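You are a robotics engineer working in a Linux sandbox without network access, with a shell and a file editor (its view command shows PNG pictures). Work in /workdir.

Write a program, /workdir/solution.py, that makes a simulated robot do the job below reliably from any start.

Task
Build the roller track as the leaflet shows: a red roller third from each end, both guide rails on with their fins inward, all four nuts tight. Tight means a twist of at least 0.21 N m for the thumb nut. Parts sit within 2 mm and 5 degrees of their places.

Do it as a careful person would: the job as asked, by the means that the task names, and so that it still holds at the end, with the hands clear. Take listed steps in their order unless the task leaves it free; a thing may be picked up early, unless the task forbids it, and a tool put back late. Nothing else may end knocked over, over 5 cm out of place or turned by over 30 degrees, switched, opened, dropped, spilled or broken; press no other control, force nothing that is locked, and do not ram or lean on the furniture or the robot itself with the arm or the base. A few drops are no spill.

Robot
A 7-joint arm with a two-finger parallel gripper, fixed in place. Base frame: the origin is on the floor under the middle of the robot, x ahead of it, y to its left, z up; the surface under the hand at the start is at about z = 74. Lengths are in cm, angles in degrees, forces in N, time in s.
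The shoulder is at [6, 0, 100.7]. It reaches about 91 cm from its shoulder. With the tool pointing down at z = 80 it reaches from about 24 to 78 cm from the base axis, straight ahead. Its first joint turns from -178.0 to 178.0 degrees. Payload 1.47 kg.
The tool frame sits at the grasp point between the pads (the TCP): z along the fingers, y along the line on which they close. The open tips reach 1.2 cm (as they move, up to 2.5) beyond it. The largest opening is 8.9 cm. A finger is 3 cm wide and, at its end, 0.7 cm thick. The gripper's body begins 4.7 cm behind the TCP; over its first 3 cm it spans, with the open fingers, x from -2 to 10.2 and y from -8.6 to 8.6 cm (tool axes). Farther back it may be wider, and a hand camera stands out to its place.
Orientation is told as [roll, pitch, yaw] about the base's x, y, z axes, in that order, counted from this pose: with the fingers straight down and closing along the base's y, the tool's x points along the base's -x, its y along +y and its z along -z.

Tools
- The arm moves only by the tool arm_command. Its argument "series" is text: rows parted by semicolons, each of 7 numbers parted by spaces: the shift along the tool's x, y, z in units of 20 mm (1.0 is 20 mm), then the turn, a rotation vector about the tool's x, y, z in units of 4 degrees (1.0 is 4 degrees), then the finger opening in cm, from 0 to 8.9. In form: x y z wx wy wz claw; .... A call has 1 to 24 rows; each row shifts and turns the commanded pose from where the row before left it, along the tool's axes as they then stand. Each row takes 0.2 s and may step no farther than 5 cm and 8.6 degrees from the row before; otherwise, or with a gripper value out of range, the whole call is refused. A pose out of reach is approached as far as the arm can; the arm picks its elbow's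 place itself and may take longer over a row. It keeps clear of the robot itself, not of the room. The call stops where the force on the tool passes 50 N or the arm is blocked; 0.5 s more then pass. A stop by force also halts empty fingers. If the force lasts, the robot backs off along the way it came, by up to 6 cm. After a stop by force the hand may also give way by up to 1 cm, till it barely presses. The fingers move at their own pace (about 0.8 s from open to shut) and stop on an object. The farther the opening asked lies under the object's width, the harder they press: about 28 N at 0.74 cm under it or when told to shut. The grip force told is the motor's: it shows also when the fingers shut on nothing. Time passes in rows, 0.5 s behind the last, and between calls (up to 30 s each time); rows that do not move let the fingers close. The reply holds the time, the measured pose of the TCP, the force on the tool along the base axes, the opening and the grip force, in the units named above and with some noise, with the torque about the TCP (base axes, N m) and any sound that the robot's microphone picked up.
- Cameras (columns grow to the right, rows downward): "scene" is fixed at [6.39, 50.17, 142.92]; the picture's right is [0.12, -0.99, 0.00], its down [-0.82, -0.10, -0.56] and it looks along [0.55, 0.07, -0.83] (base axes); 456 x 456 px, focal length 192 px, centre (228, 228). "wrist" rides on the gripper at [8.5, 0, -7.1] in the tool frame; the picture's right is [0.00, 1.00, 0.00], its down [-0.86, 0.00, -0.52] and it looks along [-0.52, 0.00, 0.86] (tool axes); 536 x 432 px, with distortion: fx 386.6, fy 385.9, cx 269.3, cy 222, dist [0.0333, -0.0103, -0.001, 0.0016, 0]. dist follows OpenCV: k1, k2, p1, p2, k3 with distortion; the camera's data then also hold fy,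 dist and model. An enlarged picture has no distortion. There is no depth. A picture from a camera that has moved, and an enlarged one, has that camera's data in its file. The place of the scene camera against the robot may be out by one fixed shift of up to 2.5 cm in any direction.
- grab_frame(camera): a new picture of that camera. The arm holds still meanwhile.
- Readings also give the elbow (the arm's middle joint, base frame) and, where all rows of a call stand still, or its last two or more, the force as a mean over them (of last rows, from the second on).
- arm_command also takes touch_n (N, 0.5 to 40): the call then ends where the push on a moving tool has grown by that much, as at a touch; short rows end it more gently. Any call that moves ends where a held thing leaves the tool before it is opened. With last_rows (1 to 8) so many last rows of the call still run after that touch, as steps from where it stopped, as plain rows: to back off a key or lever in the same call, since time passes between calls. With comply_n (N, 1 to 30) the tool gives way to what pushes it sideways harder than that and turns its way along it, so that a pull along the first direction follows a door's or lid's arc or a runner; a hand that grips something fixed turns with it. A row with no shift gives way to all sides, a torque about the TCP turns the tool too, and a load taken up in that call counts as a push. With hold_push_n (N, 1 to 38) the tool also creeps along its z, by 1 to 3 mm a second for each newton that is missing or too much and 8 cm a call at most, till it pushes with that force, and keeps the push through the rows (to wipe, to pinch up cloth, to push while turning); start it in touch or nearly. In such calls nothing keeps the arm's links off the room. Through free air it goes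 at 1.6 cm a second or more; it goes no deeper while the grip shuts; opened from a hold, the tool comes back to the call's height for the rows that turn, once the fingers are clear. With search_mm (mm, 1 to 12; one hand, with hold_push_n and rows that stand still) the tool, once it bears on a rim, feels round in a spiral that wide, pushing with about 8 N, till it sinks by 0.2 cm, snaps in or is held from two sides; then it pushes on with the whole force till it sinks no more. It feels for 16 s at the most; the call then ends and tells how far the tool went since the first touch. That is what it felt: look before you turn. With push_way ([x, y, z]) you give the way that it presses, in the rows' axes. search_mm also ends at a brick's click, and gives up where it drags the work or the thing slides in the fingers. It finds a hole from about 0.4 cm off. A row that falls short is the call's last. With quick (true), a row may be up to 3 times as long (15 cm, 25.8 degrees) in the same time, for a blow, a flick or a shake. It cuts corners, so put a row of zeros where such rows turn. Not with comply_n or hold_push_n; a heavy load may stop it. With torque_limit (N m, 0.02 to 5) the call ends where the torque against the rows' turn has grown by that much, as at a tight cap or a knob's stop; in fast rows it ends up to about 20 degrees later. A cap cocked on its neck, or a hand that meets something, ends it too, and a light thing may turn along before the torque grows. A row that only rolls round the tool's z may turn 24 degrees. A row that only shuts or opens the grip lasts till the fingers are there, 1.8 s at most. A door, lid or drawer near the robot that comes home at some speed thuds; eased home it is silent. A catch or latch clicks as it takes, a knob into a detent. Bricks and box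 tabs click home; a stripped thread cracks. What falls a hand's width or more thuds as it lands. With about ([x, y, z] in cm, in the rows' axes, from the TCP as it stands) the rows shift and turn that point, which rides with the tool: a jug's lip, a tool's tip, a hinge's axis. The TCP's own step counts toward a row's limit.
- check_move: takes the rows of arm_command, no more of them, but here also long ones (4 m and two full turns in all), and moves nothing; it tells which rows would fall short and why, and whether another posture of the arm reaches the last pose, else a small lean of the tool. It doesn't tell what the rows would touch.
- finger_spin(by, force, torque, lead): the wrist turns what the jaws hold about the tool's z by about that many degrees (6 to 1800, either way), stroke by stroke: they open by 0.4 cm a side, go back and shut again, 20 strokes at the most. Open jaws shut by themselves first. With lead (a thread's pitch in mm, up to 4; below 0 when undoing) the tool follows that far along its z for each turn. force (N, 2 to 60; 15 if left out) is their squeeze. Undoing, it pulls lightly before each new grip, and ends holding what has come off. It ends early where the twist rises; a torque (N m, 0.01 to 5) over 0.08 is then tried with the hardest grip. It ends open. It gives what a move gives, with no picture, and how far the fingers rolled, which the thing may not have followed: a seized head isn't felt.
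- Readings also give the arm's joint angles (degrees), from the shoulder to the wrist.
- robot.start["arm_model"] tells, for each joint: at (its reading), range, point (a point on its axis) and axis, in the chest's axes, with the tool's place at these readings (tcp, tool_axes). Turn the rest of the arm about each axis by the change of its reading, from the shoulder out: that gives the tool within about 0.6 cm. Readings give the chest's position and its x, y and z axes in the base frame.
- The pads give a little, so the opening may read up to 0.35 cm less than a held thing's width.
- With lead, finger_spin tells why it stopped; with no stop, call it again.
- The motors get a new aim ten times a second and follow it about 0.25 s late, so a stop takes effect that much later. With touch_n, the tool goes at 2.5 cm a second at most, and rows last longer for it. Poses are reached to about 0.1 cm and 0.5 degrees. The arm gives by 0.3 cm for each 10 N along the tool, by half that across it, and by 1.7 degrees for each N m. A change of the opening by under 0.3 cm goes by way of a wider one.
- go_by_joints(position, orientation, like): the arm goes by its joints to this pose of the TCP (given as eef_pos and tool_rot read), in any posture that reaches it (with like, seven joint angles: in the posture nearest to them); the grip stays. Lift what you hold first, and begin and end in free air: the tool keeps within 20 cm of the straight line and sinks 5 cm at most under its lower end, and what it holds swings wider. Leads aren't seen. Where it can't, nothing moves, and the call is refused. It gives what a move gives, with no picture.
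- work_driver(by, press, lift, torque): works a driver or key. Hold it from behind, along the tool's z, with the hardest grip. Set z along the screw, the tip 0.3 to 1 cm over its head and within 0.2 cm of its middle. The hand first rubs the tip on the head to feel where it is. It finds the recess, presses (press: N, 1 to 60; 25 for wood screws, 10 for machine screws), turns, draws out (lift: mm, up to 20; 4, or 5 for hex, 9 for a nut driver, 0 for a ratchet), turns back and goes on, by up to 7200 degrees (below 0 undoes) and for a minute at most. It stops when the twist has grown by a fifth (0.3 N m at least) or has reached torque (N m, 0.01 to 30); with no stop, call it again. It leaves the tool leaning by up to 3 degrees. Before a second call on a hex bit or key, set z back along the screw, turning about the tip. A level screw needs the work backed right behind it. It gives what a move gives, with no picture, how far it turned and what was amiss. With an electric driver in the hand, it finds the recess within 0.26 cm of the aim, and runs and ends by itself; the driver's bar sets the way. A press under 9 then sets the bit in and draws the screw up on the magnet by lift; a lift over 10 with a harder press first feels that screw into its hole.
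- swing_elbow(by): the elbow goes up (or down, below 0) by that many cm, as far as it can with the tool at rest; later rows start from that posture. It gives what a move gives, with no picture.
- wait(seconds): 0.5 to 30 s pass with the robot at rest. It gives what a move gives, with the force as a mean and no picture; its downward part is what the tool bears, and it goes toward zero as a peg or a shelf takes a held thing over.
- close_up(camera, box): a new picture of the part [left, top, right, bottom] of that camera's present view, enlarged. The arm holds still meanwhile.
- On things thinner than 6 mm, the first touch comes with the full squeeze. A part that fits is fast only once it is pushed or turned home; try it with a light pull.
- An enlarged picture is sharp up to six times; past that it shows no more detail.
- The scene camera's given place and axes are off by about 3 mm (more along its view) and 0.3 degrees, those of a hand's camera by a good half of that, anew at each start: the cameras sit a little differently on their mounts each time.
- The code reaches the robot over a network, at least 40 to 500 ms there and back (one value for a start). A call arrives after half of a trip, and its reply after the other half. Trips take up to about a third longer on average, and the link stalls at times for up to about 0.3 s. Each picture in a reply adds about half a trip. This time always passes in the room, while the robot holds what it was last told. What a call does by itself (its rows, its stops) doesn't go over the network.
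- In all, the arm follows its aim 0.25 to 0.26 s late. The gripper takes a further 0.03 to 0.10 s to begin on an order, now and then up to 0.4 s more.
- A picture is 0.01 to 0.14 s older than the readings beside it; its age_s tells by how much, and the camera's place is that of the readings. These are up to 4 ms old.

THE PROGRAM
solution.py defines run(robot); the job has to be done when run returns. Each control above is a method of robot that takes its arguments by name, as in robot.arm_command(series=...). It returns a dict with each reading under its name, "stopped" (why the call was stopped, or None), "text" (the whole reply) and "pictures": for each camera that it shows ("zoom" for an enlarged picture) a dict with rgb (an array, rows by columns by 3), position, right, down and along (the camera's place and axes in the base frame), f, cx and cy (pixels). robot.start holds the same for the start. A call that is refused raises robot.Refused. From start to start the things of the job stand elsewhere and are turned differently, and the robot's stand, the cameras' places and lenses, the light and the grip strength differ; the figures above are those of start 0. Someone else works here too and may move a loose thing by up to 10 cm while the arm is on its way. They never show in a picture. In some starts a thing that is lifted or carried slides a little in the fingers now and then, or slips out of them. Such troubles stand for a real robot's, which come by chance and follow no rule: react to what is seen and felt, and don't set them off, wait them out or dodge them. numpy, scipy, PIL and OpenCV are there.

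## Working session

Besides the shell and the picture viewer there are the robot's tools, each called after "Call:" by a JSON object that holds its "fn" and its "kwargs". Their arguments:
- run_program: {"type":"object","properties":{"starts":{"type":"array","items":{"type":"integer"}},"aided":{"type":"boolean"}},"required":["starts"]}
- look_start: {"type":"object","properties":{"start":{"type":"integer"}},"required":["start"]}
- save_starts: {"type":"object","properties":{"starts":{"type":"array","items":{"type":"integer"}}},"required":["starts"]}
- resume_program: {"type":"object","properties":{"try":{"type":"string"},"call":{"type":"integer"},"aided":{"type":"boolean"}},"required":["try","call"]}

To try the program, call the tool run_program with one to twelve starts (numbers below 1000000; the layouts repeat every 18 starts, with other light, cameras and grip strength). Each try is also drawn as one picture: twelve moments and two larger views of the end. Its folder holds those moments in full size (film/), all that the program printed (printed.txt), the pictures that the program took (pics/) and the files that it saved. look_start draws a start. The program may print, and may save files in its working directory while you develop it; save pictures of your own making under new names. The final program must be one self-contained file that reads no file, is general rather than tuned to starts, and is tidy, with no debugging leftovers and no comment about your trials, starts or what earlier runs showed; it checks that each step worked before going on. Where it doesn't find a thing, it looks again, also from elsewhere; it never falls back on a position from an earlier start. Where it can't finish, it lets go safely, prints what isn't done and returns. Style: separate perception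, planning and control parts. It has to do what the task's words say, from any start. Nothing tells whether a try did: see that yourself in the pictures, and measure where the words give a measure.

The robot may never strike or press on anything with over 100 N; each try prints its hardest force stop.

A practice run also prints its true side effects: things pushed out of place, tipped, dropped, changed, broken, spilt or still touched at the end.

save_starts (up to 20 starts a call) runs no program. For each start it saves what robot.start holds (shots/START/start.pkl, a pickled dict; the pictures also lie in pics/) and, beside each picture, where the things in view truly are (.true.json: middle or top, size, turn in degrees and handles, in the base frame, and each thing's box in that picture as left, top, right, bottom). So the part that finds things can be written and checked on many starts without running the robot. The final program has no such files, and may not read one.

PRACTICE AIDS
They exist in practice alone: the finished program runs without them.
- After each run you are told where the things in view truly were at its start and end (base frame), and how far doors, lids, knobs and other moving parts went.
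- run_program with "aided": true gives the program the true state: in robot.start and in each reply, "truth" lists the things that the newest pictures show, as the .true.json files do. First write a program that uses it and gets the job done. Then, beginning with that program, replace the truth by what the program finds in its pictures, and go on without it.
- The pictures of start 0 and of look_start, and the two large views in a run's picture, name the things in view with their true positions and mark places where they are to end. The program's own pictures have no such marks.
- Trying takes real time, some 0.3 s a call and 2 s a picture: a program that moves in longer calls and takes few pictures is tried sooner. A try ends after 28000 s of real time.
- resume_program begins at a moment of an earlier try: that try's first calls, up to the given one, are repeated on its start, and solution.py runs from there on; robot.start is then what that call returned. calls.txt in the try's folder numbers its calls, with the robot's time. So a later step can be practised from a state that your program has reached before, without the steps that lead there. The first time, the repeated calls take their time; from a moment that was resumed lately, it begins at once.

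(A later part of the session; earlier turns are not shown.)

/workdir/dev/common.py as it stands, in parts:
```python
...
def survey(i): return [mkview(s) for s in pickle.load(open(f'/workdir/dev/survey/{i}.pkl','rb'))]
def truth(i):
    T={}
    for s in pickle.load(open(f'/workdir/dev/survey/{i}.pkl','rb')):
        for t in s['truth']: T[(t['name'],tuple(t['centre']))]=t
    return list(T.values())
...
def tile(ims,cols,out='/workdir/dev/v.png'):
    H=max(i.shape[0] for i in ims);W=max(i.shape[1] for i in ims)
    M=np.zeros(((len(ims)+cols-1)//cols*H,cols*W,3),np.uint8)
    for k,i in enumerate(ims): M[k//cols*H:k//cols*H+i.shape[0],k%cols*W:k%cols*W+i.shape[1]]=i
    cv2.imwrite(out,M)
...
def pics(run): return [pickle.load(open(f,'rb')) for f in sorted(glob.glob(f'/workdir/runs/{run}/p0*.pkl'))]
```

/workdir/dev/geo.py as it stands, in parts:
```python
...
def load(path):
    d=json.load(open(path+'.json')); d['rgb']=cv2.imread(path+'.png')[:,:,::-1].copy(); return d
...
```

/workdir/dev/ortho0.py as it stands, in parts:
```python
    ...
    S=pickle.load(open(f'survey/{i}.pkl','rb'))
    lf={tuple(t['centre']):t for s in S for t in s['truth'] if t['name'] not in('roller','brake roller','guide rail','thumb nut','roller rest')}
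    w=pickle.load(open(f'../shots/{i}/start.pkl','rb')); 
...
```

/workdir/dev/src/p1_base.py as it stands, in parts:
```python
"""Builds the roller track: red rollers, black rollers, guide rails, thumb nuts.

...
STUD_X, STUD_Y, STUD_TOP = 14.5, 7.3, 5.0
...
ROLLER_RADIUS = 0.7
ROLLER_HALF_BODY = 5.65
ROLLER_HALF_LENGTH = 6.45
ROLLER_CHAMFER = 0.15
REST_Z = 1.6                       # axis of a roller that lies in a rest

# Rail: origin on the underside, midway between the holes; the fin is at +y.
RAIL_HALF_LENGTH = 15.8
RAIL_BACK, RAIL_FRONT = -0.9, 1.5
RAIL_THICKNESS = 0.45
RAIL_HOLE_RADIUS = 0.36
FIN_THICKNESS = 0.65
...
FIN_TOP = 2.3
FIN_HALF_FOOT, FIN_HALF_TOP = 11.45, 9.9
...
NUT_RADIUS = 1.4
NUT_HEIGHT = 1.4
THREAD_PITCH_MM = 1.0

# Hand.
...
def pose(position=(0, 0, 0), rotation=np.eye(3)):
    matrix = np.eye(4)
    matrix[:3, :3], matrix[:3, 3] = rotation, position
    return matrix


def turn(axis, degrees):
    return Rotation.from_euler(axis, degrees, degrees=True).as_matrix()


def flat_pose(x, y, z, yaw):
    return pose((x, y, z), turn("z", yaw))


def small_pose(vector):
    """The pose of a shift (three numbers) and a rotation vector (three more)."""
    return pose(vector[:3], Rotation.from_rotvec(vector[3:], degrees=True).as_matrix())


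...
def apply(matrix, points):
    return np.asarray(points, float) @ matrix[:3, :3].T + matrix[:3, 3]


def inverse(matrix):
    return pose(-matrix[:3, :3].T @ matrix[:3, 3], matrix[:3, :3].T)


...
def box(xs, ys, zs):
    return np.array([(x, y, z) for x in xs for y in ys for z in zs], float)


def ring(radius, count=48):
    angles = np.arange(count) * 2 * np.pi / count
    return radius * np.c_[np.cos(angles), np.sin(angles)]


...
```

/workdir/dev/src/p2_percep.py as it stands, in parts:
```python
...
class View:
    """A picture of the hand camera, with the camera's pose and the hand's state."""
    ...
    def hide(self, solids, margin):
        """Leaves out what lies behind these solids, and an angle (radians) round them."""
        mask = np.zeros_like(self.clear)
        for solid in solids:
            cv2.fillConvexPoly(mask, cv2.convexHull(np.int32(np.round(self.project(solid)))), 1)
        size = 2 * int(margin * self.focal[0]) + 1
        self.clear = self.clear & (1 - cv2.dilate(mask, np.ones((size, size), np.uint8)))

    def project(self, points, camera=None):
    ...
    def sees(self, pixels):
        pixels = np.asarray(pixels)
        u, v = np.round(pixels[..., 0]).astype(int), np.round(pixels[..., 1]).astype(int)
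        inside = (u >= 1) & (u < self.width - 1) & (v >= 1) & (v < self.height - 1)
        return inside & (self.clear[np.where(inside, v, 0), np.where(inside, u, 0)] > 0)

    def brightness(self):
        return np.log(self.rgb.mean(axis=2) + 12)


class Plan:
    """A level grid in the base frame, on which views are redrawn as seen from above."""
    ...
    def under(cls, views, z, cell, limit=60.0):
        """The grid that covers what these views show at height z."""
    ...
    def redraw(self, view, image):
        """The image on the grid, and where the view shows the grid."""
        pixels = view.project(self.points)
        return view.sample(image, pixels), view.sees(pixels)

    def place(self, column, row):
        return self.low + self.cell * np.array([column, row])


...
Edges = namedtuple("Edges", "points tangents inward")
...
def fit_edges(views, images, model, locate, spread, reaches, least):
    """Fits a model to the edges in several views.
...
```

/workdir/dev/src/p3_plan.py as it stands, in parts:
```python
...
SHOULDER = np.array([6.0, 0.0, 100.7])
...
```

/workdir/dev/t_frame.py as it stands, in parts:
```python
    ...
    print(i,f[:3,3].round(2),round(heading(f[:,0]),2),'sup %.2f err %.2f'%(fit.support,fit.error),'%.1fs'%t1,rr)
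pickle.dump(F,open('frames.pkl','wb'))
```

View /workdir/dev/v.png

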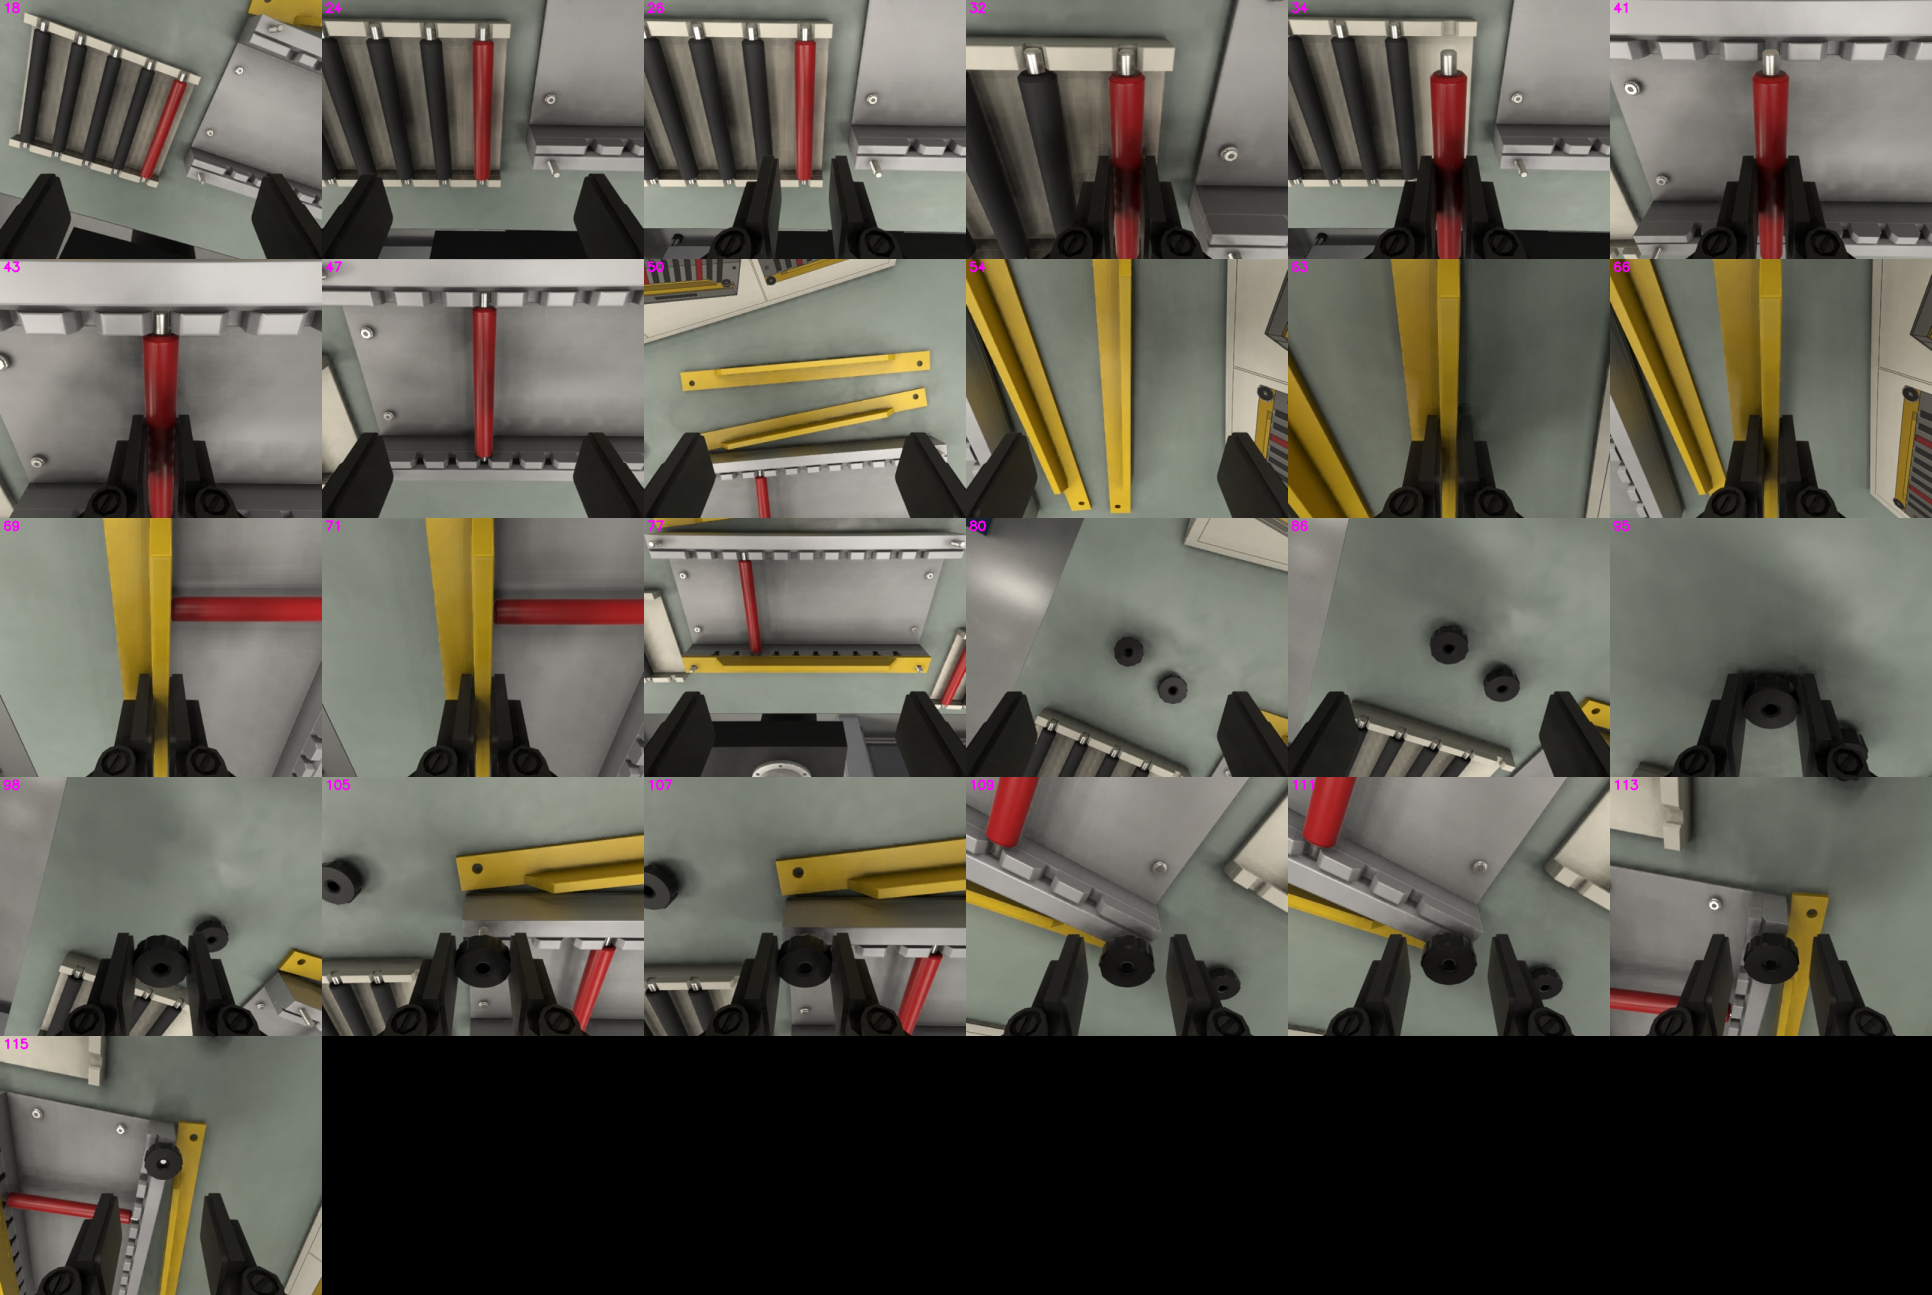

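```bash
cd /workdir/dev; grep -E '^# (y|x) ' ../runs/011_start17/log.txt | cut -c1-130 | awk 'NR<=72' | sed 's/, /,/g'; grep -n "finger_spin" ../runs/012_start2/calls.txt | cut -c1-300; sed -n '109,114p' ../runs/012_start2/log.txt | cut -c1-60; tail -n 12 ../runs/012_start2/log.txt | grep finger | cut -c180-500
```

```text
# y 0.0 [0.0,-0.05,0.02] [0.2,0.1,0.0] [34.7,24.8,10.7,106.3,-5.6,49.3,2.9]
# y 0.02 [-0.01,-0.06,-0.0] [0.2,0.1,0.1] [34.7,24.8,10.7,106.3,-5.6,49.3,2.9]
# y 0.04 [-0.01,-0.06,0.01] [0.2,0.1,0.1] [34.7,24.8,10.7,106.3,-5.6,49.3,2.9]
# y 0.06 [-0.01,-0.06,0.01] [0.2,0.1,0.1] [34.7,24.8,10.7,106.3,-5.6,49.3,2.9]
# y 0.08 [-0.06,0.02,-0.01] [0.2,0.1,0.1] [34.6,24.7,10.6,106.5,-5.6,49.3,2.8]
# y 0.1 [-0.05,0.01,-0.0] [0.2,0.1,0.1] [34.6,24.7,10.6,106.5,-5.6,49.3,2.8]
# y 0.12 [-0.05,0.01,-0.0] [0.2,0.1,0.1] [34.6,24.7,10.6,106.4,-5.6,49.3,2.8]
# y 0.14 [0.03,0.06,-0.0] [0.2,0.0,0.1] [34.6,24.9,10.6,106.2,-5.6,49.4,2.7]
# y 0.16 [0.04,0.05,-0.02] [0.2,0.1,0.1] [34.6,24.9,10.6,106.2,-5.6,49.3,2.7]
# y 0.18 [0.04,0.05,-0.01] [0.2,0.1,0.1] [34.6,24.9,10.6,106.2,-5.6,49.3,2.7]
# y 0.2 [0.04,0.05,-0.01] [0.2,0.1,0.1] [34.6,24.9,10.6,106.2,-5.6,49.3,2.7]
# y 0.22 [-0.02,0.18,-0.03] [0.2,0.1,0.1] [34.5,24.8,10.6,106.3,-5.6,49.3,2.6]
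# y 0.24 [0.06,0.22,-0.01] [0.2,0.0,0.1] [34.5,25.0,10.6,106.1,-5.6,49.4,2.6]
# y 0.26 [0.07,0.22,-0.03] [0.2,0.1,0.1] [34.5,24.9,10.6,106.1,-5.6,49.4,2.6]
# y 0.28 [0.06,0.21,-0.03] [0.2,0.1,0.1] [34.5,25.0,10.6,106.1,-5.6,49.4,2.6]
# y 0.26 [0.01,0.3,0.1] [0.2,0.1,0.1] [34.4,25.0,10.6,106.3,-5.6,49.2,2.5]
# y 0.24 [-0.04,0.24,0.07] [0.2,0.1,0.0] [34.4,24.8,10.6,106.5,-5.6,49.1,2.6]
# y 0.22 [-0.01,0.15,0.08] [0.2,0.1,0.1] [34.5,24.9,10.6,106.4,-5.6,49.2,2.7]
# y 0.2 [-0.01,0.15,0.08] [0.2,0.1,0.1] [34.5,24.9,10.6,106.4,-5.6,49.2,2.7]
# y 0.18 [-0.01,0.16,-0.0] [0.2,0.1,0.1] [34.5,24.8,10.6,106.4,-5.6,49.3,2.6]
# y 0.16 [-0.06,-0.01,-0.14] [0.2,0.1,0.0] [34.6,24.6,10.7,106.4,-5.6,49.4,2.8]
# y 0.14 [0.06,0.06,-0.09] [0.2,0.1,0.1] [34.5,24.8,10.7,106.2,-5.6,49.4,2.8]
# y 0.12 [0.09,0.08,-0.07] [0.2,0.0,0.1] [34.5,25.0,10.6,106.0,-5.6,49.5,2.7]
# y 0.1 [0.15,0.01,-0.04] [0.2,0.1,0.0] [34.6,25.1,10.7,105.9,-5.7,49.5,2.8]
# y 0.08 [0.11,0.1,-0.04] [0.2,0.1,0.1] [34.5,25.0,10.6,106.0,-5.6,49.5,2.7]
# y 0.06 [0.03,0.05,-0.06] [0.2,0.1,0.0] [34.5,24.8,10.7,106.3,-5.6,49.4,2.8]
# y 0.04 [0.03,0.05,-0.04] [0.2,0.1,0.1] [34.5,24.8,10.7,106.3,-5.6,49.4,2.8]
# y 0.02 [0.05,-0.05,-0.06] [0.2,0.1,0.0] [34.6,24.9,10.7,106.1,-5.7,49.4,2.9]
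# y 0.0 [0.05,-0.03,-0.07] [0.2,0.1,0.1] [34.6,24.9,10.7,106.1,-5.7,49.4,2.9]
# y -0.02 [-0.06,0.02,-0.07] [0.2,0.1,0.1] [34.6,24.6,10.7,106.5,-5.6,49.3,2.8]
# y -0.04 [-0.06,0.01,-0.05] [0.2,0.1,0.1] [34.6,24.7,10.7,106.5,-5.6,49.3,2.8]
# y -0.06 [-0.02,-0.1,-0.06] [0.2,0.1,0.0] [34.7,24.8,10.7,106.4,-5.6,49.3,2.9]
# y -0.08 [-0.03,-0.09,-0.07] [0.2,0.1,0.1] [34.6,24.7,10.7,106.4,-5.6,49.3,2.9]
# y -0.1 [-0.03,-0.09,-0.07] [0.2,0.1,0.1] [34.6,24.7,10.7,106.4,-5.6,49.3,2.9]
# y -0.12 [-0.02,-0.09,-0.07] [0.2,0.1,0.1] [34.6,24.7,10.7,106.4,-5.6,49.3,2.9]
# y -0.14 [-0.04,-0.1,0.05] [0.2,0.0,0.1] [34.7,24.9,10.7,106.4,-5.7,49.2,2.9]
# x 0.0 [-0.0,0.06,-0.06] [0.2,0.1,0.1] [34.5,24.8,10.7,106.3,-5.6,49.4,2.8]
# x 0.02 [0.05,-0.05,-0.05] [0.2,0.1,0.0] [34.6,24.9,10.7,106.1,-5.7,49.4,2.9]
# x 0.04 [0.15,0.11,-0.03] [0.2,0.0,0.1] [34.5,25.1,10.7,105.9,-5.7,49.5,2.7]
# x 0.06 [0.18,-0.0,0.04] [0.2,0.1,0.0] [34.6,25.2,10.7,105.8,-5.7,49.4,2.9]
# x 0.08 [0.18,-0.0,0.03] [0.2,0.1,0.1] [34.6,25.2,10.7,105.8,-5.7,49.4,2.9]
# x 0.1 [0.18,-0.01,-0.05] [0.2,0.1,0.1] [34.6,25.1,10.7,105.8,-5.7,49.5,2.8]
# x 0.12 [0.18,-0.01,-0.04] [0.2,0.1,0.1] [34.6,25.1,10.7,105.8,-5.7,49.5,2.8]
# x 0.14 [0.18,-0.01,-0.04] [0.2,0.1,0.1] [34.6,25.1,10.7,105.8,-5.7,49.5,2.8]
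# x 0.16 [0.18,-0.0,0.07] [0.2,0.1,0.1] [34.6,25.2,10.7,105.9,-5.7,49.4,2.9]
# x 0.18 [0.18,-0.0,0.06] [0.2,0.1,0.1] [34.6,25.2,10.7,105.9,-5.7,49.4,2.9]
# x 0.2 [0.18,-0.0,0.06] [0.2,0.1,0.1] [34.6,25.2,10.7,105.9,-5.7,49.4,2.9]
# x 0.22 [0.28,0.05,0.05] [0.2,0.1,0.1] [34.6,25.4,10.6,105.6,-5.7,49.5,2.8]
# x 0.24 [0.25,0.04,0.16] [0.2,0.1,0.1] [34.6,25.4,10.6,105.7,-5.8,49.4,2.8]
# x 0.26 [0.25,0.03,0.15] [0.2,0.1,0.1] [34.6,25.4,10.6,105.7,-5.8,49.3,2.8]
# x 0.28 [0.33,0.03,0.1] [0.2,0.0,0.0] [34.7,25.5,10.6,105.4,-5.8,49.5,2.9]
# x 0.26 [0.31,0.06,0.1] [0.2,0.1,0.1] [34.6,25.5,10.6,105.5,-5.8,49.5,2.8]
# x 0.24 [0.32,0.04,-0.02] [0.2,0.1,0.1] [34.6,25.4,10.7,105.5,-5.7,49.6,2.8]
# x 0.22 [0.27,-0.12,0.01] [0.2,0.1,0.0] [34.7,25.3,10.7,105.6,-5.7,49.6,3.0]
# x 0.2 [0.28,-0.12,-0.0] [0.2,0.1,0.1] [34.7,25.3,10.7,105.6,-5.7,49.6,3.0]
# x 0.18 [0.2,0.03,0.02] [0.2,0.1,0.1] [34.6,25.3,10.7,105.7,-5.7,49.5,2.9]
# x 0.16 [0.21,0.02,0.02] [0.2,0.1,0.1] [34.6,25.2,10.7,105.7,-5.7,49.5,2.9]
# x 0.14 [0.21,0.02,0.02] [0.2,0.1,0.1] [34.6,25.3,10.7,105.7,-5.7,49.5,2.9]
# x 0.12 [0.15,-0.04,-0.02] [0.2,0.1,0.0] [34.6,25.1,10.7,106.0,-5.7,49.4,2.9]
# x 0.1 [0.15,-0.03,-0.01] [0.2,0.1,0.1] [34.6,25.1,10.7,105.9,-5.7,49.4,2.9]
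# x 0.08 [0.15,-0.03,-0.01] [0.2,0.1,0.1] [34.6,25.1,10.7,105.9,-5.7,49.4,2.9]
# x 0.06 [0.06,-0.12,-0.01] [0.2,0.1,0.1] [34.7,24.9,10.7,106.2,-5.7,49.3,3.0]
# x 0.04 [0.05,-0.12,-0.0] [0.2,0.1,0.1] [34.6,24.9,10.7,106.2,-5.7,49.3,3.0]
# x 0.02 [0.01,-0.01,-0.07] [0.2,0.1,0.1] [34.5,24.8,10.7,106.3,-5.7,49.4,2.9]
# x 0.0 [0.02,-0.02,-0.03] [0.2,0.1,0.1] [34.6,24.9,10.7,106.2,-5.7,49.4,2.9]
# x -0.02 [0.02,-0.02,-0.03] [0.2,0.1,0.1] [34.6,24.9,10.7,106.2,-5.7,49.4,2.9]
# x -0.04 [0.02,-0.02,-0.03] [0.2,0.1,0.1] [34.6,24.9,10.7,106.2,-5.7,49.4,2.9]
# x -0.06 [0.02,-0.02,-0.03] [0.2,0.1,0.1] [34.6,24.9,10.7,106.2,-5.7,49.4,2.9]
# x -0.08 [-0.08,-0.09,-0.03] [0.2,0.1,0.0] [34.6,24.7,10.8,106.5,-5.7,49.3,2.9]
# x -0.1 [-0.13,0.03,-0.03] [0.2,0.1,0.1] [34.5,24.6,10.7,106.6,-5.6,49.2,2.8]
# x -0.12 [-0.12,0.02,-0.03] [0.2,0.1,0.1] [34.5,24.6,10.7,106.6,-5.6,49.2,2.8]
# x -0.14 [-0.12,0.02,-0.03] [0.2,0.1,0.1] [34.5,24.6,10.7,106.6,-5.6,49.2,2.8]
108:108 199.9 s finger_spin
110:110 260.1 s finger_spin
112:112 302.6 s finger_spin
106 arm_co 10 {'touch_n': 3} t 137.5 [52.11, 9.46, 81.53] [0
# nut z [-14.427, 7.352, 7.577]
107 grab_frame {'camera': 'wrist'} 
108 finger 1 {'by': 1800, 'torque': 0.3, 'lead': 1.0} t 199.
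109 grab_frame {'camera': 'wrist'} 
110 finger 1 {'by': 1800, 'torque': 0.3, 'lead': 1.0} t 260.
9, 158]  {'mean force': [0.04, -0.05, -0.06], 'fingers rolled': 1050.0, 'strokes': 7}
57]  {'mean force': [0.14, -0.04, -0.17], 'fingers rolled': 900.0, 'strokes': 6}
, -84] the twist at the wrist rose to the torque asked for {'mean force': [-0.21, -0.17, 0.13], 'fingers rolled': 208.0, 'strokes': 5}
```

```bash
cd /workdir/dev; python3 -c "
from common import *
P={s['n']:s for s in pics('012_start2')}
ims=[]
for n,(x0,y0) in [(41,(170,40)),(32,(20,40)),(105,(170,220)),(98,(170,220)),(105,(210,90)),(80,(160,170))]:
    im=P[n]['pic']['rgb'][y0:y0+170,x0:x0+200,::-1]; im=np.uint8(255*(im/255.)**0.6); ims.append(cv2.resize(im,None,fx=3,fy=3,interpolation=cv2.INTER_CUBIC))
tile(ims,3)"
```

```text
(no output)
```

View /workdir/dev/v.png

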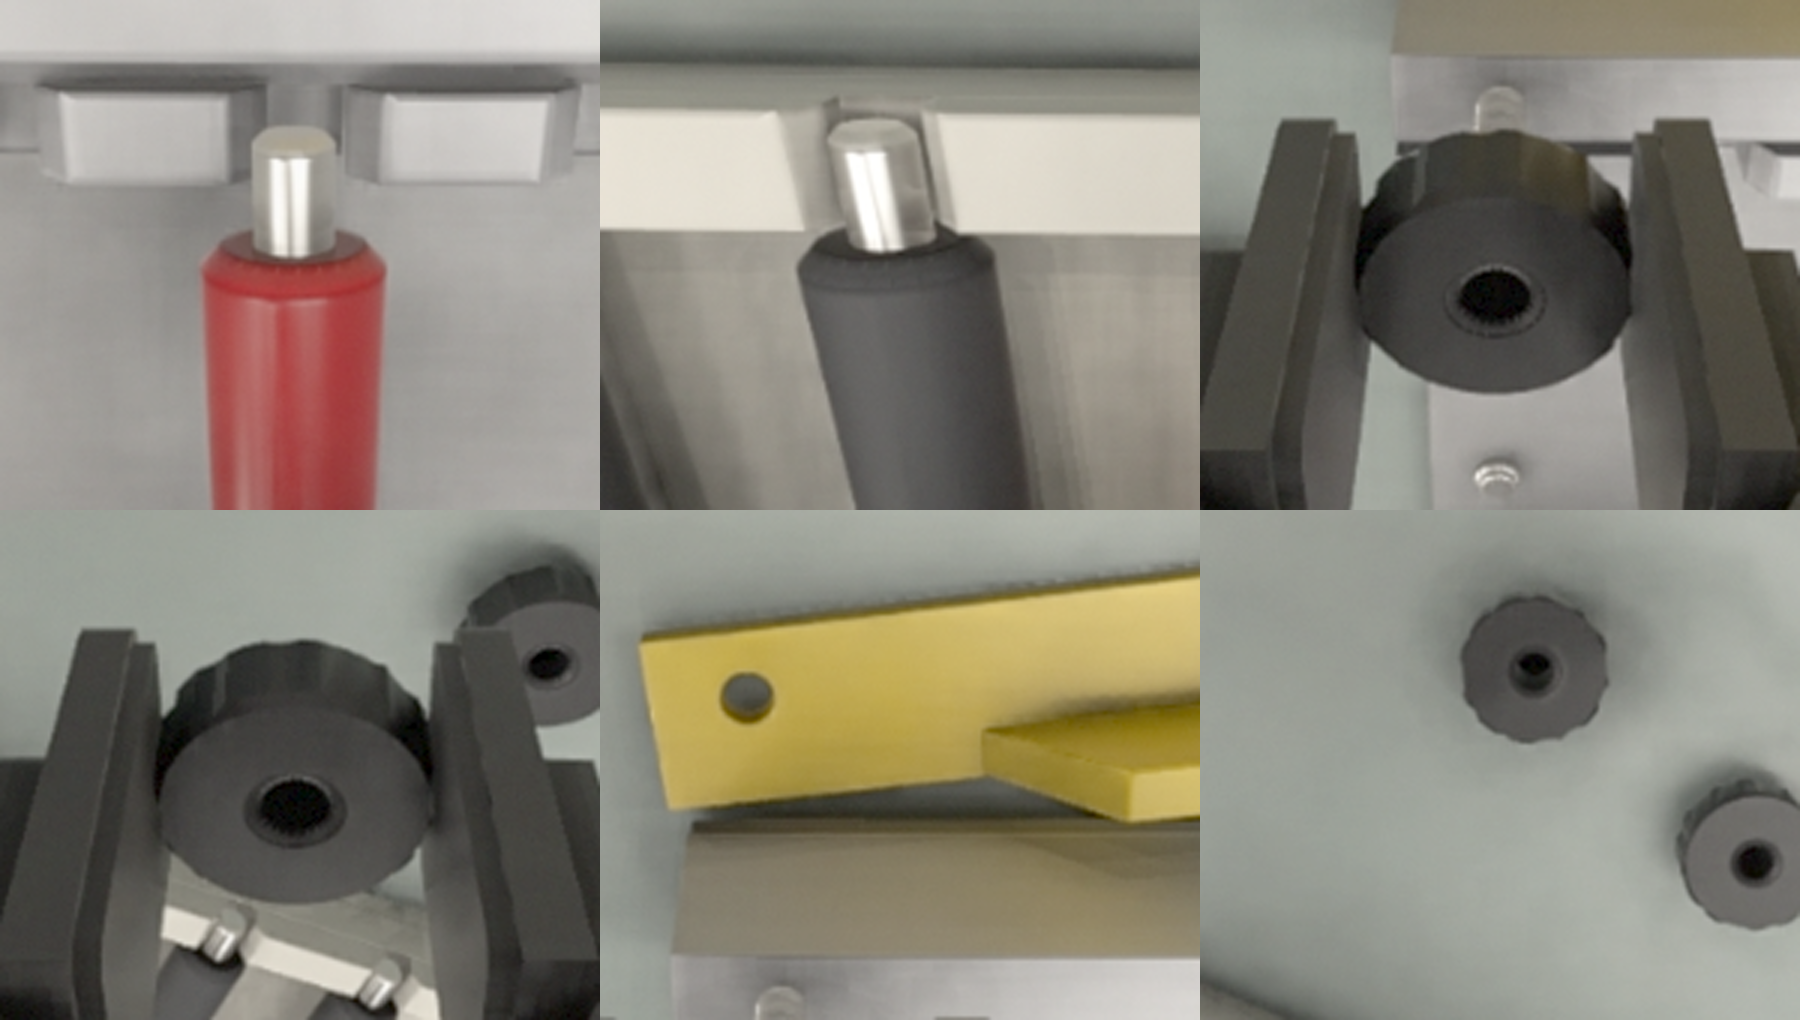

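```bash
cd /workdir/dev; python3 - <<'EOF'
s=open('src/p1_base.py').read()
s=s.replace('''ROLLER_CHAMFER = 0.15
''','''ROLLER_CHAMFER = 0.15
PIN_RADIUS = 0.3
''')
s=s.replace('''THREAD_PITCH_MM = 1.0
''','''NUT_CHAMFER = 0.1
THREAD_PITCH_MM = 1.0

# Leaflet: a leaning board; origin in the middle of its foot, y towards its back.
LEAFLET_HALF_WIDTH, LEAFLET_HEIGHT, LEAFLET_LEAN = 22.0, 30.0, 27.0
''')
open('src/p1_base.py','w').write(s)
s=open('src/p2_percep.py').read()
s=s.replace('''    def brightness(self):
        return np.log(self.rgb.mean(axis=2) + 12)
''','''    def eye(self, placement):
        """Where the camera is, in the axes of a placed model."""
        return apply(inverse(placement), self.camera[:3, 3])

    def brightness(self):
        return np.log(self.rgb.mean(axis=2) + 12)

    def darkness(self):
        """High on black and on red things."""
        return -np.log(self.rgb[..., 1] + 12)

    def redness(self):
        return np.log((self.rgb[..., 0] + 12) / (self.rgb[..., 1] + 12))

    def yellowness(self):
        return (self.rgb[..., :2].min(axis=2) - self.rgb[..., 2]) / (self.rgb.max(axis=2) + 40)

    def creaminess(self):
        """High on warm white paper, against the cool bench."""
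        return np.log((self.rgb[..., 0] + 12) / (self.rgb[..., 1:].mean(axis=2) + 12))
''')
open('src/p2_percep.py','w').write(s)
EOF
cat > src/p2b_parts.py <<'EOF'


# ---- The loose parts ---------------------------------------------------------

def turned(profile, axis):
    """Points on a solid of revolution, given (place along the axis, radius) pairs."""
    return np.vstack([np.insert(ring(radius, 32), axis, place, axis=1) for place, radius in profile])


def outline(solids, covers, eye, step):
    """The edges of the outline that convex solids show to an eye above them, but for what `covers` hide."""
    def flatten(points):
        return np.float32(100 * (points[:, :2] - eye[:2]) / np.maximum(eye[2] - points[:, 2:], 0.5))

    hulls = [solid[cv2.convexHull(flatten(solid), returnPoints=False).ravel()] for solid in solids + covers]
    parts = []
    for hull in hulls[:len(solids)]:
        sides = np.roll(hull, -1, axis=0) - hull
        lengths = np.linalg.norm(sides, axis=1)
        ends = np.cumsum(lengths)
        runs = np.arange(step / 2, ends[-1], step)
        index = np.searchsorted(ends, runs)
        tangents = sides[index] / lengths[index, None]
        points = hull[index] + tangents * (runs - ends[index] + lengths[index])[:, None]
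        bare = np.ones(len(points), bool)
        for other in (flatten(other) for other in hulls if other is not hull):
            bare &= [cv2.pointPolygonTest(other, tuple(map(float, spot)), True) < 0.02 for spot in flatten(points)]
        parts.append((points[bare], tangents[bare], hull.mean(axis=0) - points[bare]))
    return Edges(*map(np.vstack, zip(*parts)))


class Kind:
    """What a kind of part looks like.  The search looks for a rectangle of `half_size` round `centre`."""
    covers = []
    step = 0.15
    turns = (0,)

    def edges(self, view, placement):
        return outline(self.solids, self.covers, view.eye(placement), self.step)


class Roller(Kind):
    name = "roller"
    image, contrast = staticmethod(View.darkness), 0.3
    half_size, centre, rest_z, yaw_step = (ROLLER_HALF_BODY, ROLLER_RADIUS), (0, 0, 0), REST_Z, 5
    solids = [turned([(end * (ROLLER_HALF_BODY - inset), ROLLER_RADIUS - ROLLER_CHAMFER + inset)
                      for end in (-1, 1) for inset in (0, ROLLER_CHAMFER)], 0)]
    covers = [turned([(end * ROLLER_HALF_BODY, PIN_RADIUS + 0.08), (end * ROLLER_HALF_LENGTH, PIN_RADIUS + 0.08)], 0)
              for end in (-1, 1)]


class Rail(Kind):
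    name = "rail"
    image, contrast = staticmethod(View.yellowness), 0.2
    half_size, centre, rest_z, yaw_step = (RAIL_HALF_LENGTH, 1.2), (0, 0.3, RAIL_THICKNESS), 0.0, 3
    step = 0.3
    turns = (0, 180)
    solids = [box((-RAIL_HALF_LENGTH, RAIL_HALF_LENGTH), (RAIL_BACK, RAIL_FRONT), (0, RAIL_THICKNESS)),
              np.vstack([box((-half, half), (RAIL_FRONT - FIN_THICKNESS, RAIL_FRONT), (z,))
                         for half, z in ((FIN_HALF_FOOT, RAIL_THICKNESS), (FIN_HALF_TOP, FIN_TOP))])]

    def edges(self, view, placement):
        parts, outward = [super().edges(view, placement)], np.c_[ring(1, 20), np.zeros(20)]
        for x in (-STUD_X, STUD_X):
            rim = (x, 0, 0) + RAIL_HOLE_RADIUS * outward
            rim[:, 2] = np.where(outward @ (view.eye(placement) - (x, 0, 0)) > 0, RAIL_THICKNESS, 0)
            parts.append((rim, np.cross((0, 0, 1), outward), outward))
        return Edges(*map(np.vstack, zip(*parts)))


class Nut(Kind):
    name = "nut"
    image, contrast = staticmethod(View.darkness), 0.25
    half_size, centre, rest_z, yaw_step = (NUT_RADIUS, NUT_RADIUS), (0, 0, NUT_HEIGHT / 2), 0.0, 180
    step = 0.1
    solids = [turned([(0, NUT_RADIUS - NUT_CHAMFER), (NUT_CHAMFER, NUT_RADIUS - 0.04),
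                      (NUT_HEIGHT - NUT_CHAMFER, NUT_RADIUS - 0.04), (NUT_HEIGHT, NUT_RADIUS - NUT_CHAMFER)], 2)]


ROLLER, RAIL, NUT = Roller(), Rail(), Nut()


def search(kind, view, bench):
    """Rough poses at which a patch of the kind's size stands out from what lies round it."""
    plan = Plan.under([view], bench + kind.rest_z + kind.centre[2], 0.2)
    image, shown = plan.redraw(view, kind.image(view))
    image[~shown] = np.median(image[shown])
    length, width = kind.half_size
    ticks = np.arange(-int(length / plan.cell) - 8, int(length / plan.cell) + 9) * plan.cell
    grid, yaws, scores = np.stack(np.meshgrid(ticks, ticks), axis=-1), np.arange(0, 180, kind.yaw_step), []
    for yaw in yaws:
        along, across = np.moveaxis(grid @ turn("z", yaw)[:2, :2], -1, 0)
        beyond = np.maximum(np.abs(along) - length, np.abs(across) - width)
        inner, flanks = beyond < -0.15, [(beyond > 0.1) & (beyond < 0.8) & (side * across > 0) for side in (-1, 1)]
        kernels = [np.float32(inner / inner.sum() - flank / flank.sum()) for flank in flanks]
        scores.append(np.minimum(*[cv2.filter2D(image, -1, kernel) for kernel in kernels]))
    best, choice, poses = np.max(scores, axis=0) * shown, np.argmax(scores, axis=0), []
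    while best.max() > kind.contrast and len(poses) < 24:
        row, column = np.unravel_index(best.argmax(), best.shape)
        found = flat_pose(*plan.place(column, row), plan.z, yaws[choice[row, column]])
        local = np.abs(apply(inverse(found), plan.points))
        best[(local[..., 0] < 1.6 * length) & (local[..., 1] < 2 * width + 0.2)] = 0
        poses.append(found)
    return poses


def fit_part(kind, views, guess, spread, reaches=(10, 5, 2.5, 1.5)):
    """Refines a part's pose; `spread` tells how far it may be off along and about its own axes."""
    def locate(values, view):
        return guess @ small_pose(values), view.camera

    fit = fit_edges(views, [kind.image(view) for view in views], kind.edges, locate,
                    np.maximum(spread, 1e-4), reaches, kind.contrast / 4)
    return guess @ small_pose(fit.values), fit
EOF
cat > t_parts.py <<'EOF'
from common import *
F=pickle.load(open('frames.pkl','rb'))
nm={'roller':('roller','brake roller'),'rail':('guide rail',),'nut':('thumb nut',)}
kinds=[k for k in (ROLLER,RAIL,NUT) if k.name in sys.argv[1]]
for kind in kinds:
  G=[];B=[];t0=time.time();n=0;miss=[]
  for i in range(18):
    T=[t for t in truth(i) if t['name'] in nm[kind.name]]; seen=set()
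    for k,v in enumerate(survey(i)):
        n+=1
        for c in search(kind,v,74):
            p,f=max((fit_part(kind,[v],c@flat_pose(0,0,0,a)@pose(-np.array(kind.centre)),[1,1,0.2,0,0,5]) for a in kind.turns),key=lambda r:r[1].support)
            c0=apply(p,(kind.centre[0],kind.centre[1],0))
            d=[np.hypot(*(c0[:2]-t['centre'][:2])) for t in T]; j=int(np.argmin(d))
            e=kind.edges(v,p); vis=v.sees(v.project(apply(p,e.points))).mean()
            if d[j]<2:
                G.append((f.support,d[j],vis,i,k)); 
                if f.support>.6: seen.add(j)
            else: B.append((f.support,vis,i,k,*c0[:2]))
    miss+=[(i,T[j]['centre']) for j in range(len(T)) if j not in seen]
  G=np.array(G);B=np.array(B)
  print(kind.name,'t/view',(time.time()-t0)/n,'good',len(G),'bad',len(B),'missed',miss)
  g=G[G[:,2]>.9]; print(' support pct',np.percentile(g[:,0],[0,2,10,50]).round(2),'err pct',np.percentile(g[:,1],[50,90,100]).round(2))
  print(g[np.argsort(g[:,0])[:5]].round(2))
  if len(B): print(B[np.argsort(-B[:,0])[:14]].round(2))
EOF
timeout 570 python3 t_parts.py nut,rail,roller
```

```text
roller t/view 0.7746802700890435 good 258 bad 313 missed []
 support pct [0.95 0.95 0.96 0.99] err pct [0.2 0.4 0.8]
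[[ 0.95  0.36  1.    5.    1.  ]
 [ 0.95  0.1   1.   17.    0.  ]
 [ 0.95  0.09  1.   17.    0.  ]
 [ 0.95  0.37  1.    5.    0.  ]
 [ 0.95  0.2   1.    2.    3.  ]]
[[  1.     1.     0.     3.    62.23 -14.1 ]
 [  1.     0.33  13.     3.    57.41  -0.  ]
 [  1.     0.6   13.     3.    59.22  -2.81]
 [  1.     0.43   5.     3.    55.42  -1.87]
 [  1.     0.3    6.     2.    36.63  17.77]
 [  1.     0.45  11.     0.    -6.18  48.75]
 [  1.     0.25   2.     1.    23.95  46.58]
 [  1.     0.16   2.     2.    36.69  18.2 ]
 [  0.99   0.98  16.     3.    62.08 -14.09]
 [  0.97   0.97   0.     3.    80.85 -32.85]
 [  0.97   0.97  16.     3.    80.89 -32.75]
 [  0.97   0.96  12.     3.    80.98 -33.13]
 [  0.96   0.96  14.     3.    82.24 -28.72]
 [  0.96   0.97  17.     3.    83.64 -29.46]]
rail t/view 0.9405779242515564 good 41 bad 11 missed [(7, [54.6, 43.9, 75.1]), (17, [50.6, 47.3, 75.1])]
 support pct [0.46 0.5  0.9  0.99] err pct [0.16 0.42 1.1 ]
[[ 0.46  1.1   1.   17.    1.  ]
 [ 0.52  0.61  1.    7.    1.  ]
 [ 0.78  0.05  1.   15.    2.  ]
 [ 0.89  0.04  1.   12.    1.  ]
 [ 0.91  0.17  1.   17.    1.  ]]
[[ 0.76  0.51 13.    0.   51.84 37.05]
 [ 0.75  0.93  0.    0.   42.81 50.27]
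 [ 0.7   0.66 12.    0.   51.65 51.93]
 [ 0.68  0.74  1.    0.   47.38 49.  ]
 [ 0.67  0.77  4.    0.   46.79 49.37]
 [ 0.64  0.94 10.    0.   44.22 50.63]
 [ 0.64  0.82  0.    0.   46.66 54.54]
 [ 0.63  0.84  5.    1.   38.46 48.72]
 [ 0.49  0.82  9.    0.   42.62 43.17]
 [ 0.42  0.59 12.    0.   50.9  41.07]
 [ 0.35  0.86  3.    2.   62.52 23.17]]
nut t/view 0.28075655301411945 good 122 bad 1059 missed []
 support pct [0.92 0.99 1.   1.  ] err pct [0.3  0.56 0.96]
[[ 0.92  0.34  1.    7.    0.  ]
 [ 0.98  0.27  1.    1.    2.  ]
 [ 0.99  0.52  1.    8.    1.  ]
 [ 0.99  0.21  1.    3.    1.  ]
 [ 0.99  0.13  1.   15.    2.  ]]
[[  1.     1.     5.     2.    79.28  15.06]
 [  1.     0.65   9.     2.    90.43   4.07]
 [  1.     0.43   3.     1.    64.45  65.59]
 [  1.     0.79   0.     2.    90.04  11.36]
 [  0.98   1.     6.     3.    66.72 -55.88]
 [  0.95   0.54   9.     1.    62.55  67.49]
 [  0.94   1.     2.     3.    61.55 -60.79]
 [  0.88   1.     5.     1.    79.35  14.56]
 [  0.86   0.27   6.     0.    44.59  30.56]
 [  0.86   0.44   1.     0.    56.32  73.58]
 [  0.85   0.21  13.     1.    17.52  46.77]
 [  0.83   0.36   6.     3.    59.2  -73.34]
 [  0.75   0.58   6.     0.    -2.96  87.22]
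 [  0.74   0.62   3.     1.    82.67  39.  ]]
```

```bash
cd /workdir/dev; python3 -c "
from common import *
ims=[]
for i,k,x,y in [(5,2,79.28,15.06),(9,2,90.43,4.07),(3,1,64.45,65.59),(0,2,90.04,11.36),(6,3,66.72,-55.88),(2,3,61.55,-60.79),(6,3,59.2,-73.34),(3,1,82.67,39),(0,3,62.23,-14.1),(16,3,62.08,-14.09),(17,1,50.6,47.3),(7,1,54.6,43.9)]:
    v=survey(i)[k]; u,w=v.project(np.array([x,y,74.7])); im=np.uint8(v.rgb[:,:,::-1]).copy(); cv2.circle(im,(int(u),int(w)),22,(255,0,255),1)
    im=cv2.copyMakeBorder(im,120,120,120,120,0); ims.append(cv2.resize(im[int(w)+30:int(w)+210,int(u)+10:int(u)+230],None,fx=2,fy=2,interpolation=cv2.INTER_CUBIC))
tile(ims,4)"
```

```text
(no output)
```

View /workdir/dev/v.png

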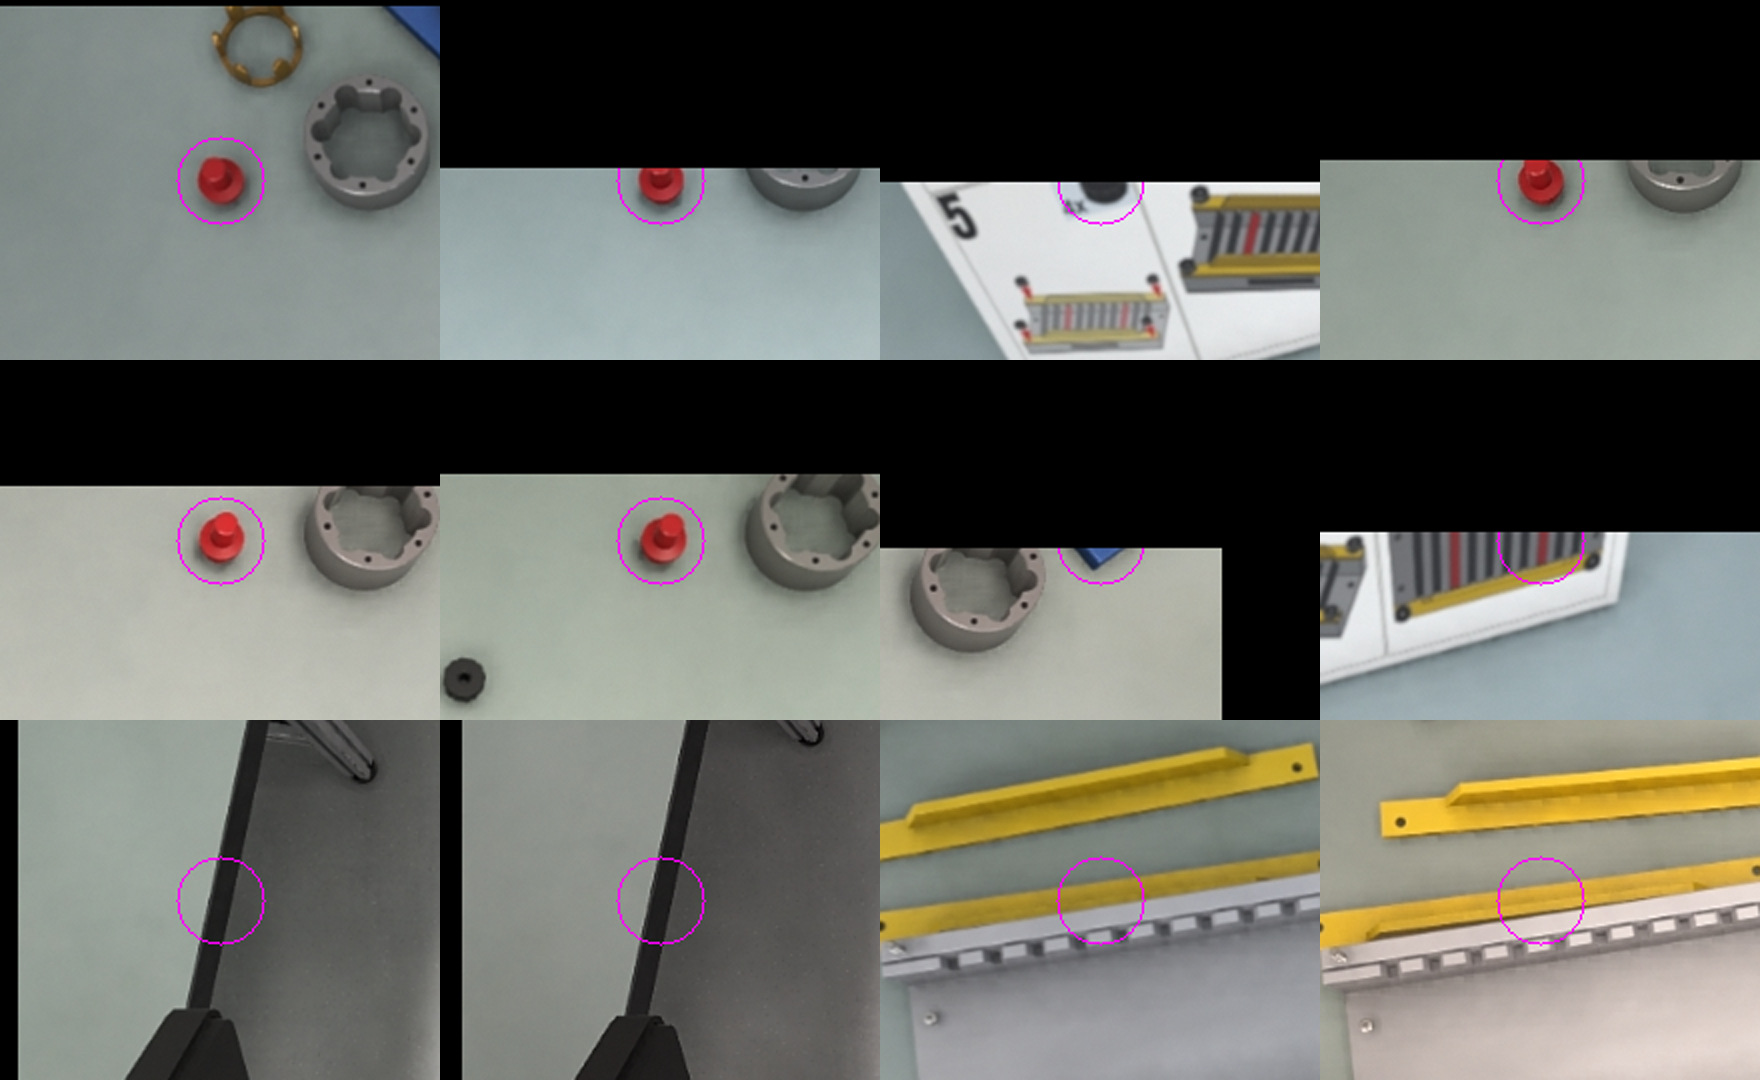

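```bash
cd /workdir/dev; python3 -c "
from common import *
F=pickle.load(open('frames.pkl','rb'))
ims=[]
for i in range(18):
    f=F[i]; 
    if f[:2,1]@(f[:2,3]-SHOULDER[:2])<0: f=f@flat_pose(0,0,0,180)
    f=f.copy(); f[2,3]=74
    pl=Plan((-48,-16),(48,46),0,0.21); pl.points=apply(f,pl.points)
    out=np.zeros(pl.points.shape,np.float32); w=np.zeros(pl.points.shape[:2])
    for v in survey(i):
        im,sh=pl.redraw(v,v.rgb); d=np.where(sh,1e3-np.abs(v.project(pl.points)[...,0]-268),0); m=d>w; out[m]=im[m]; w[m]=d[m]
    im=np.uint8(out[::-1,:,::-1]).copy(); cv2.putText(im,str(i),(5,20),0,.7,(255,0,255),2); ims.append(im)
tile(ims,4)"
```

```text
(no output)
```

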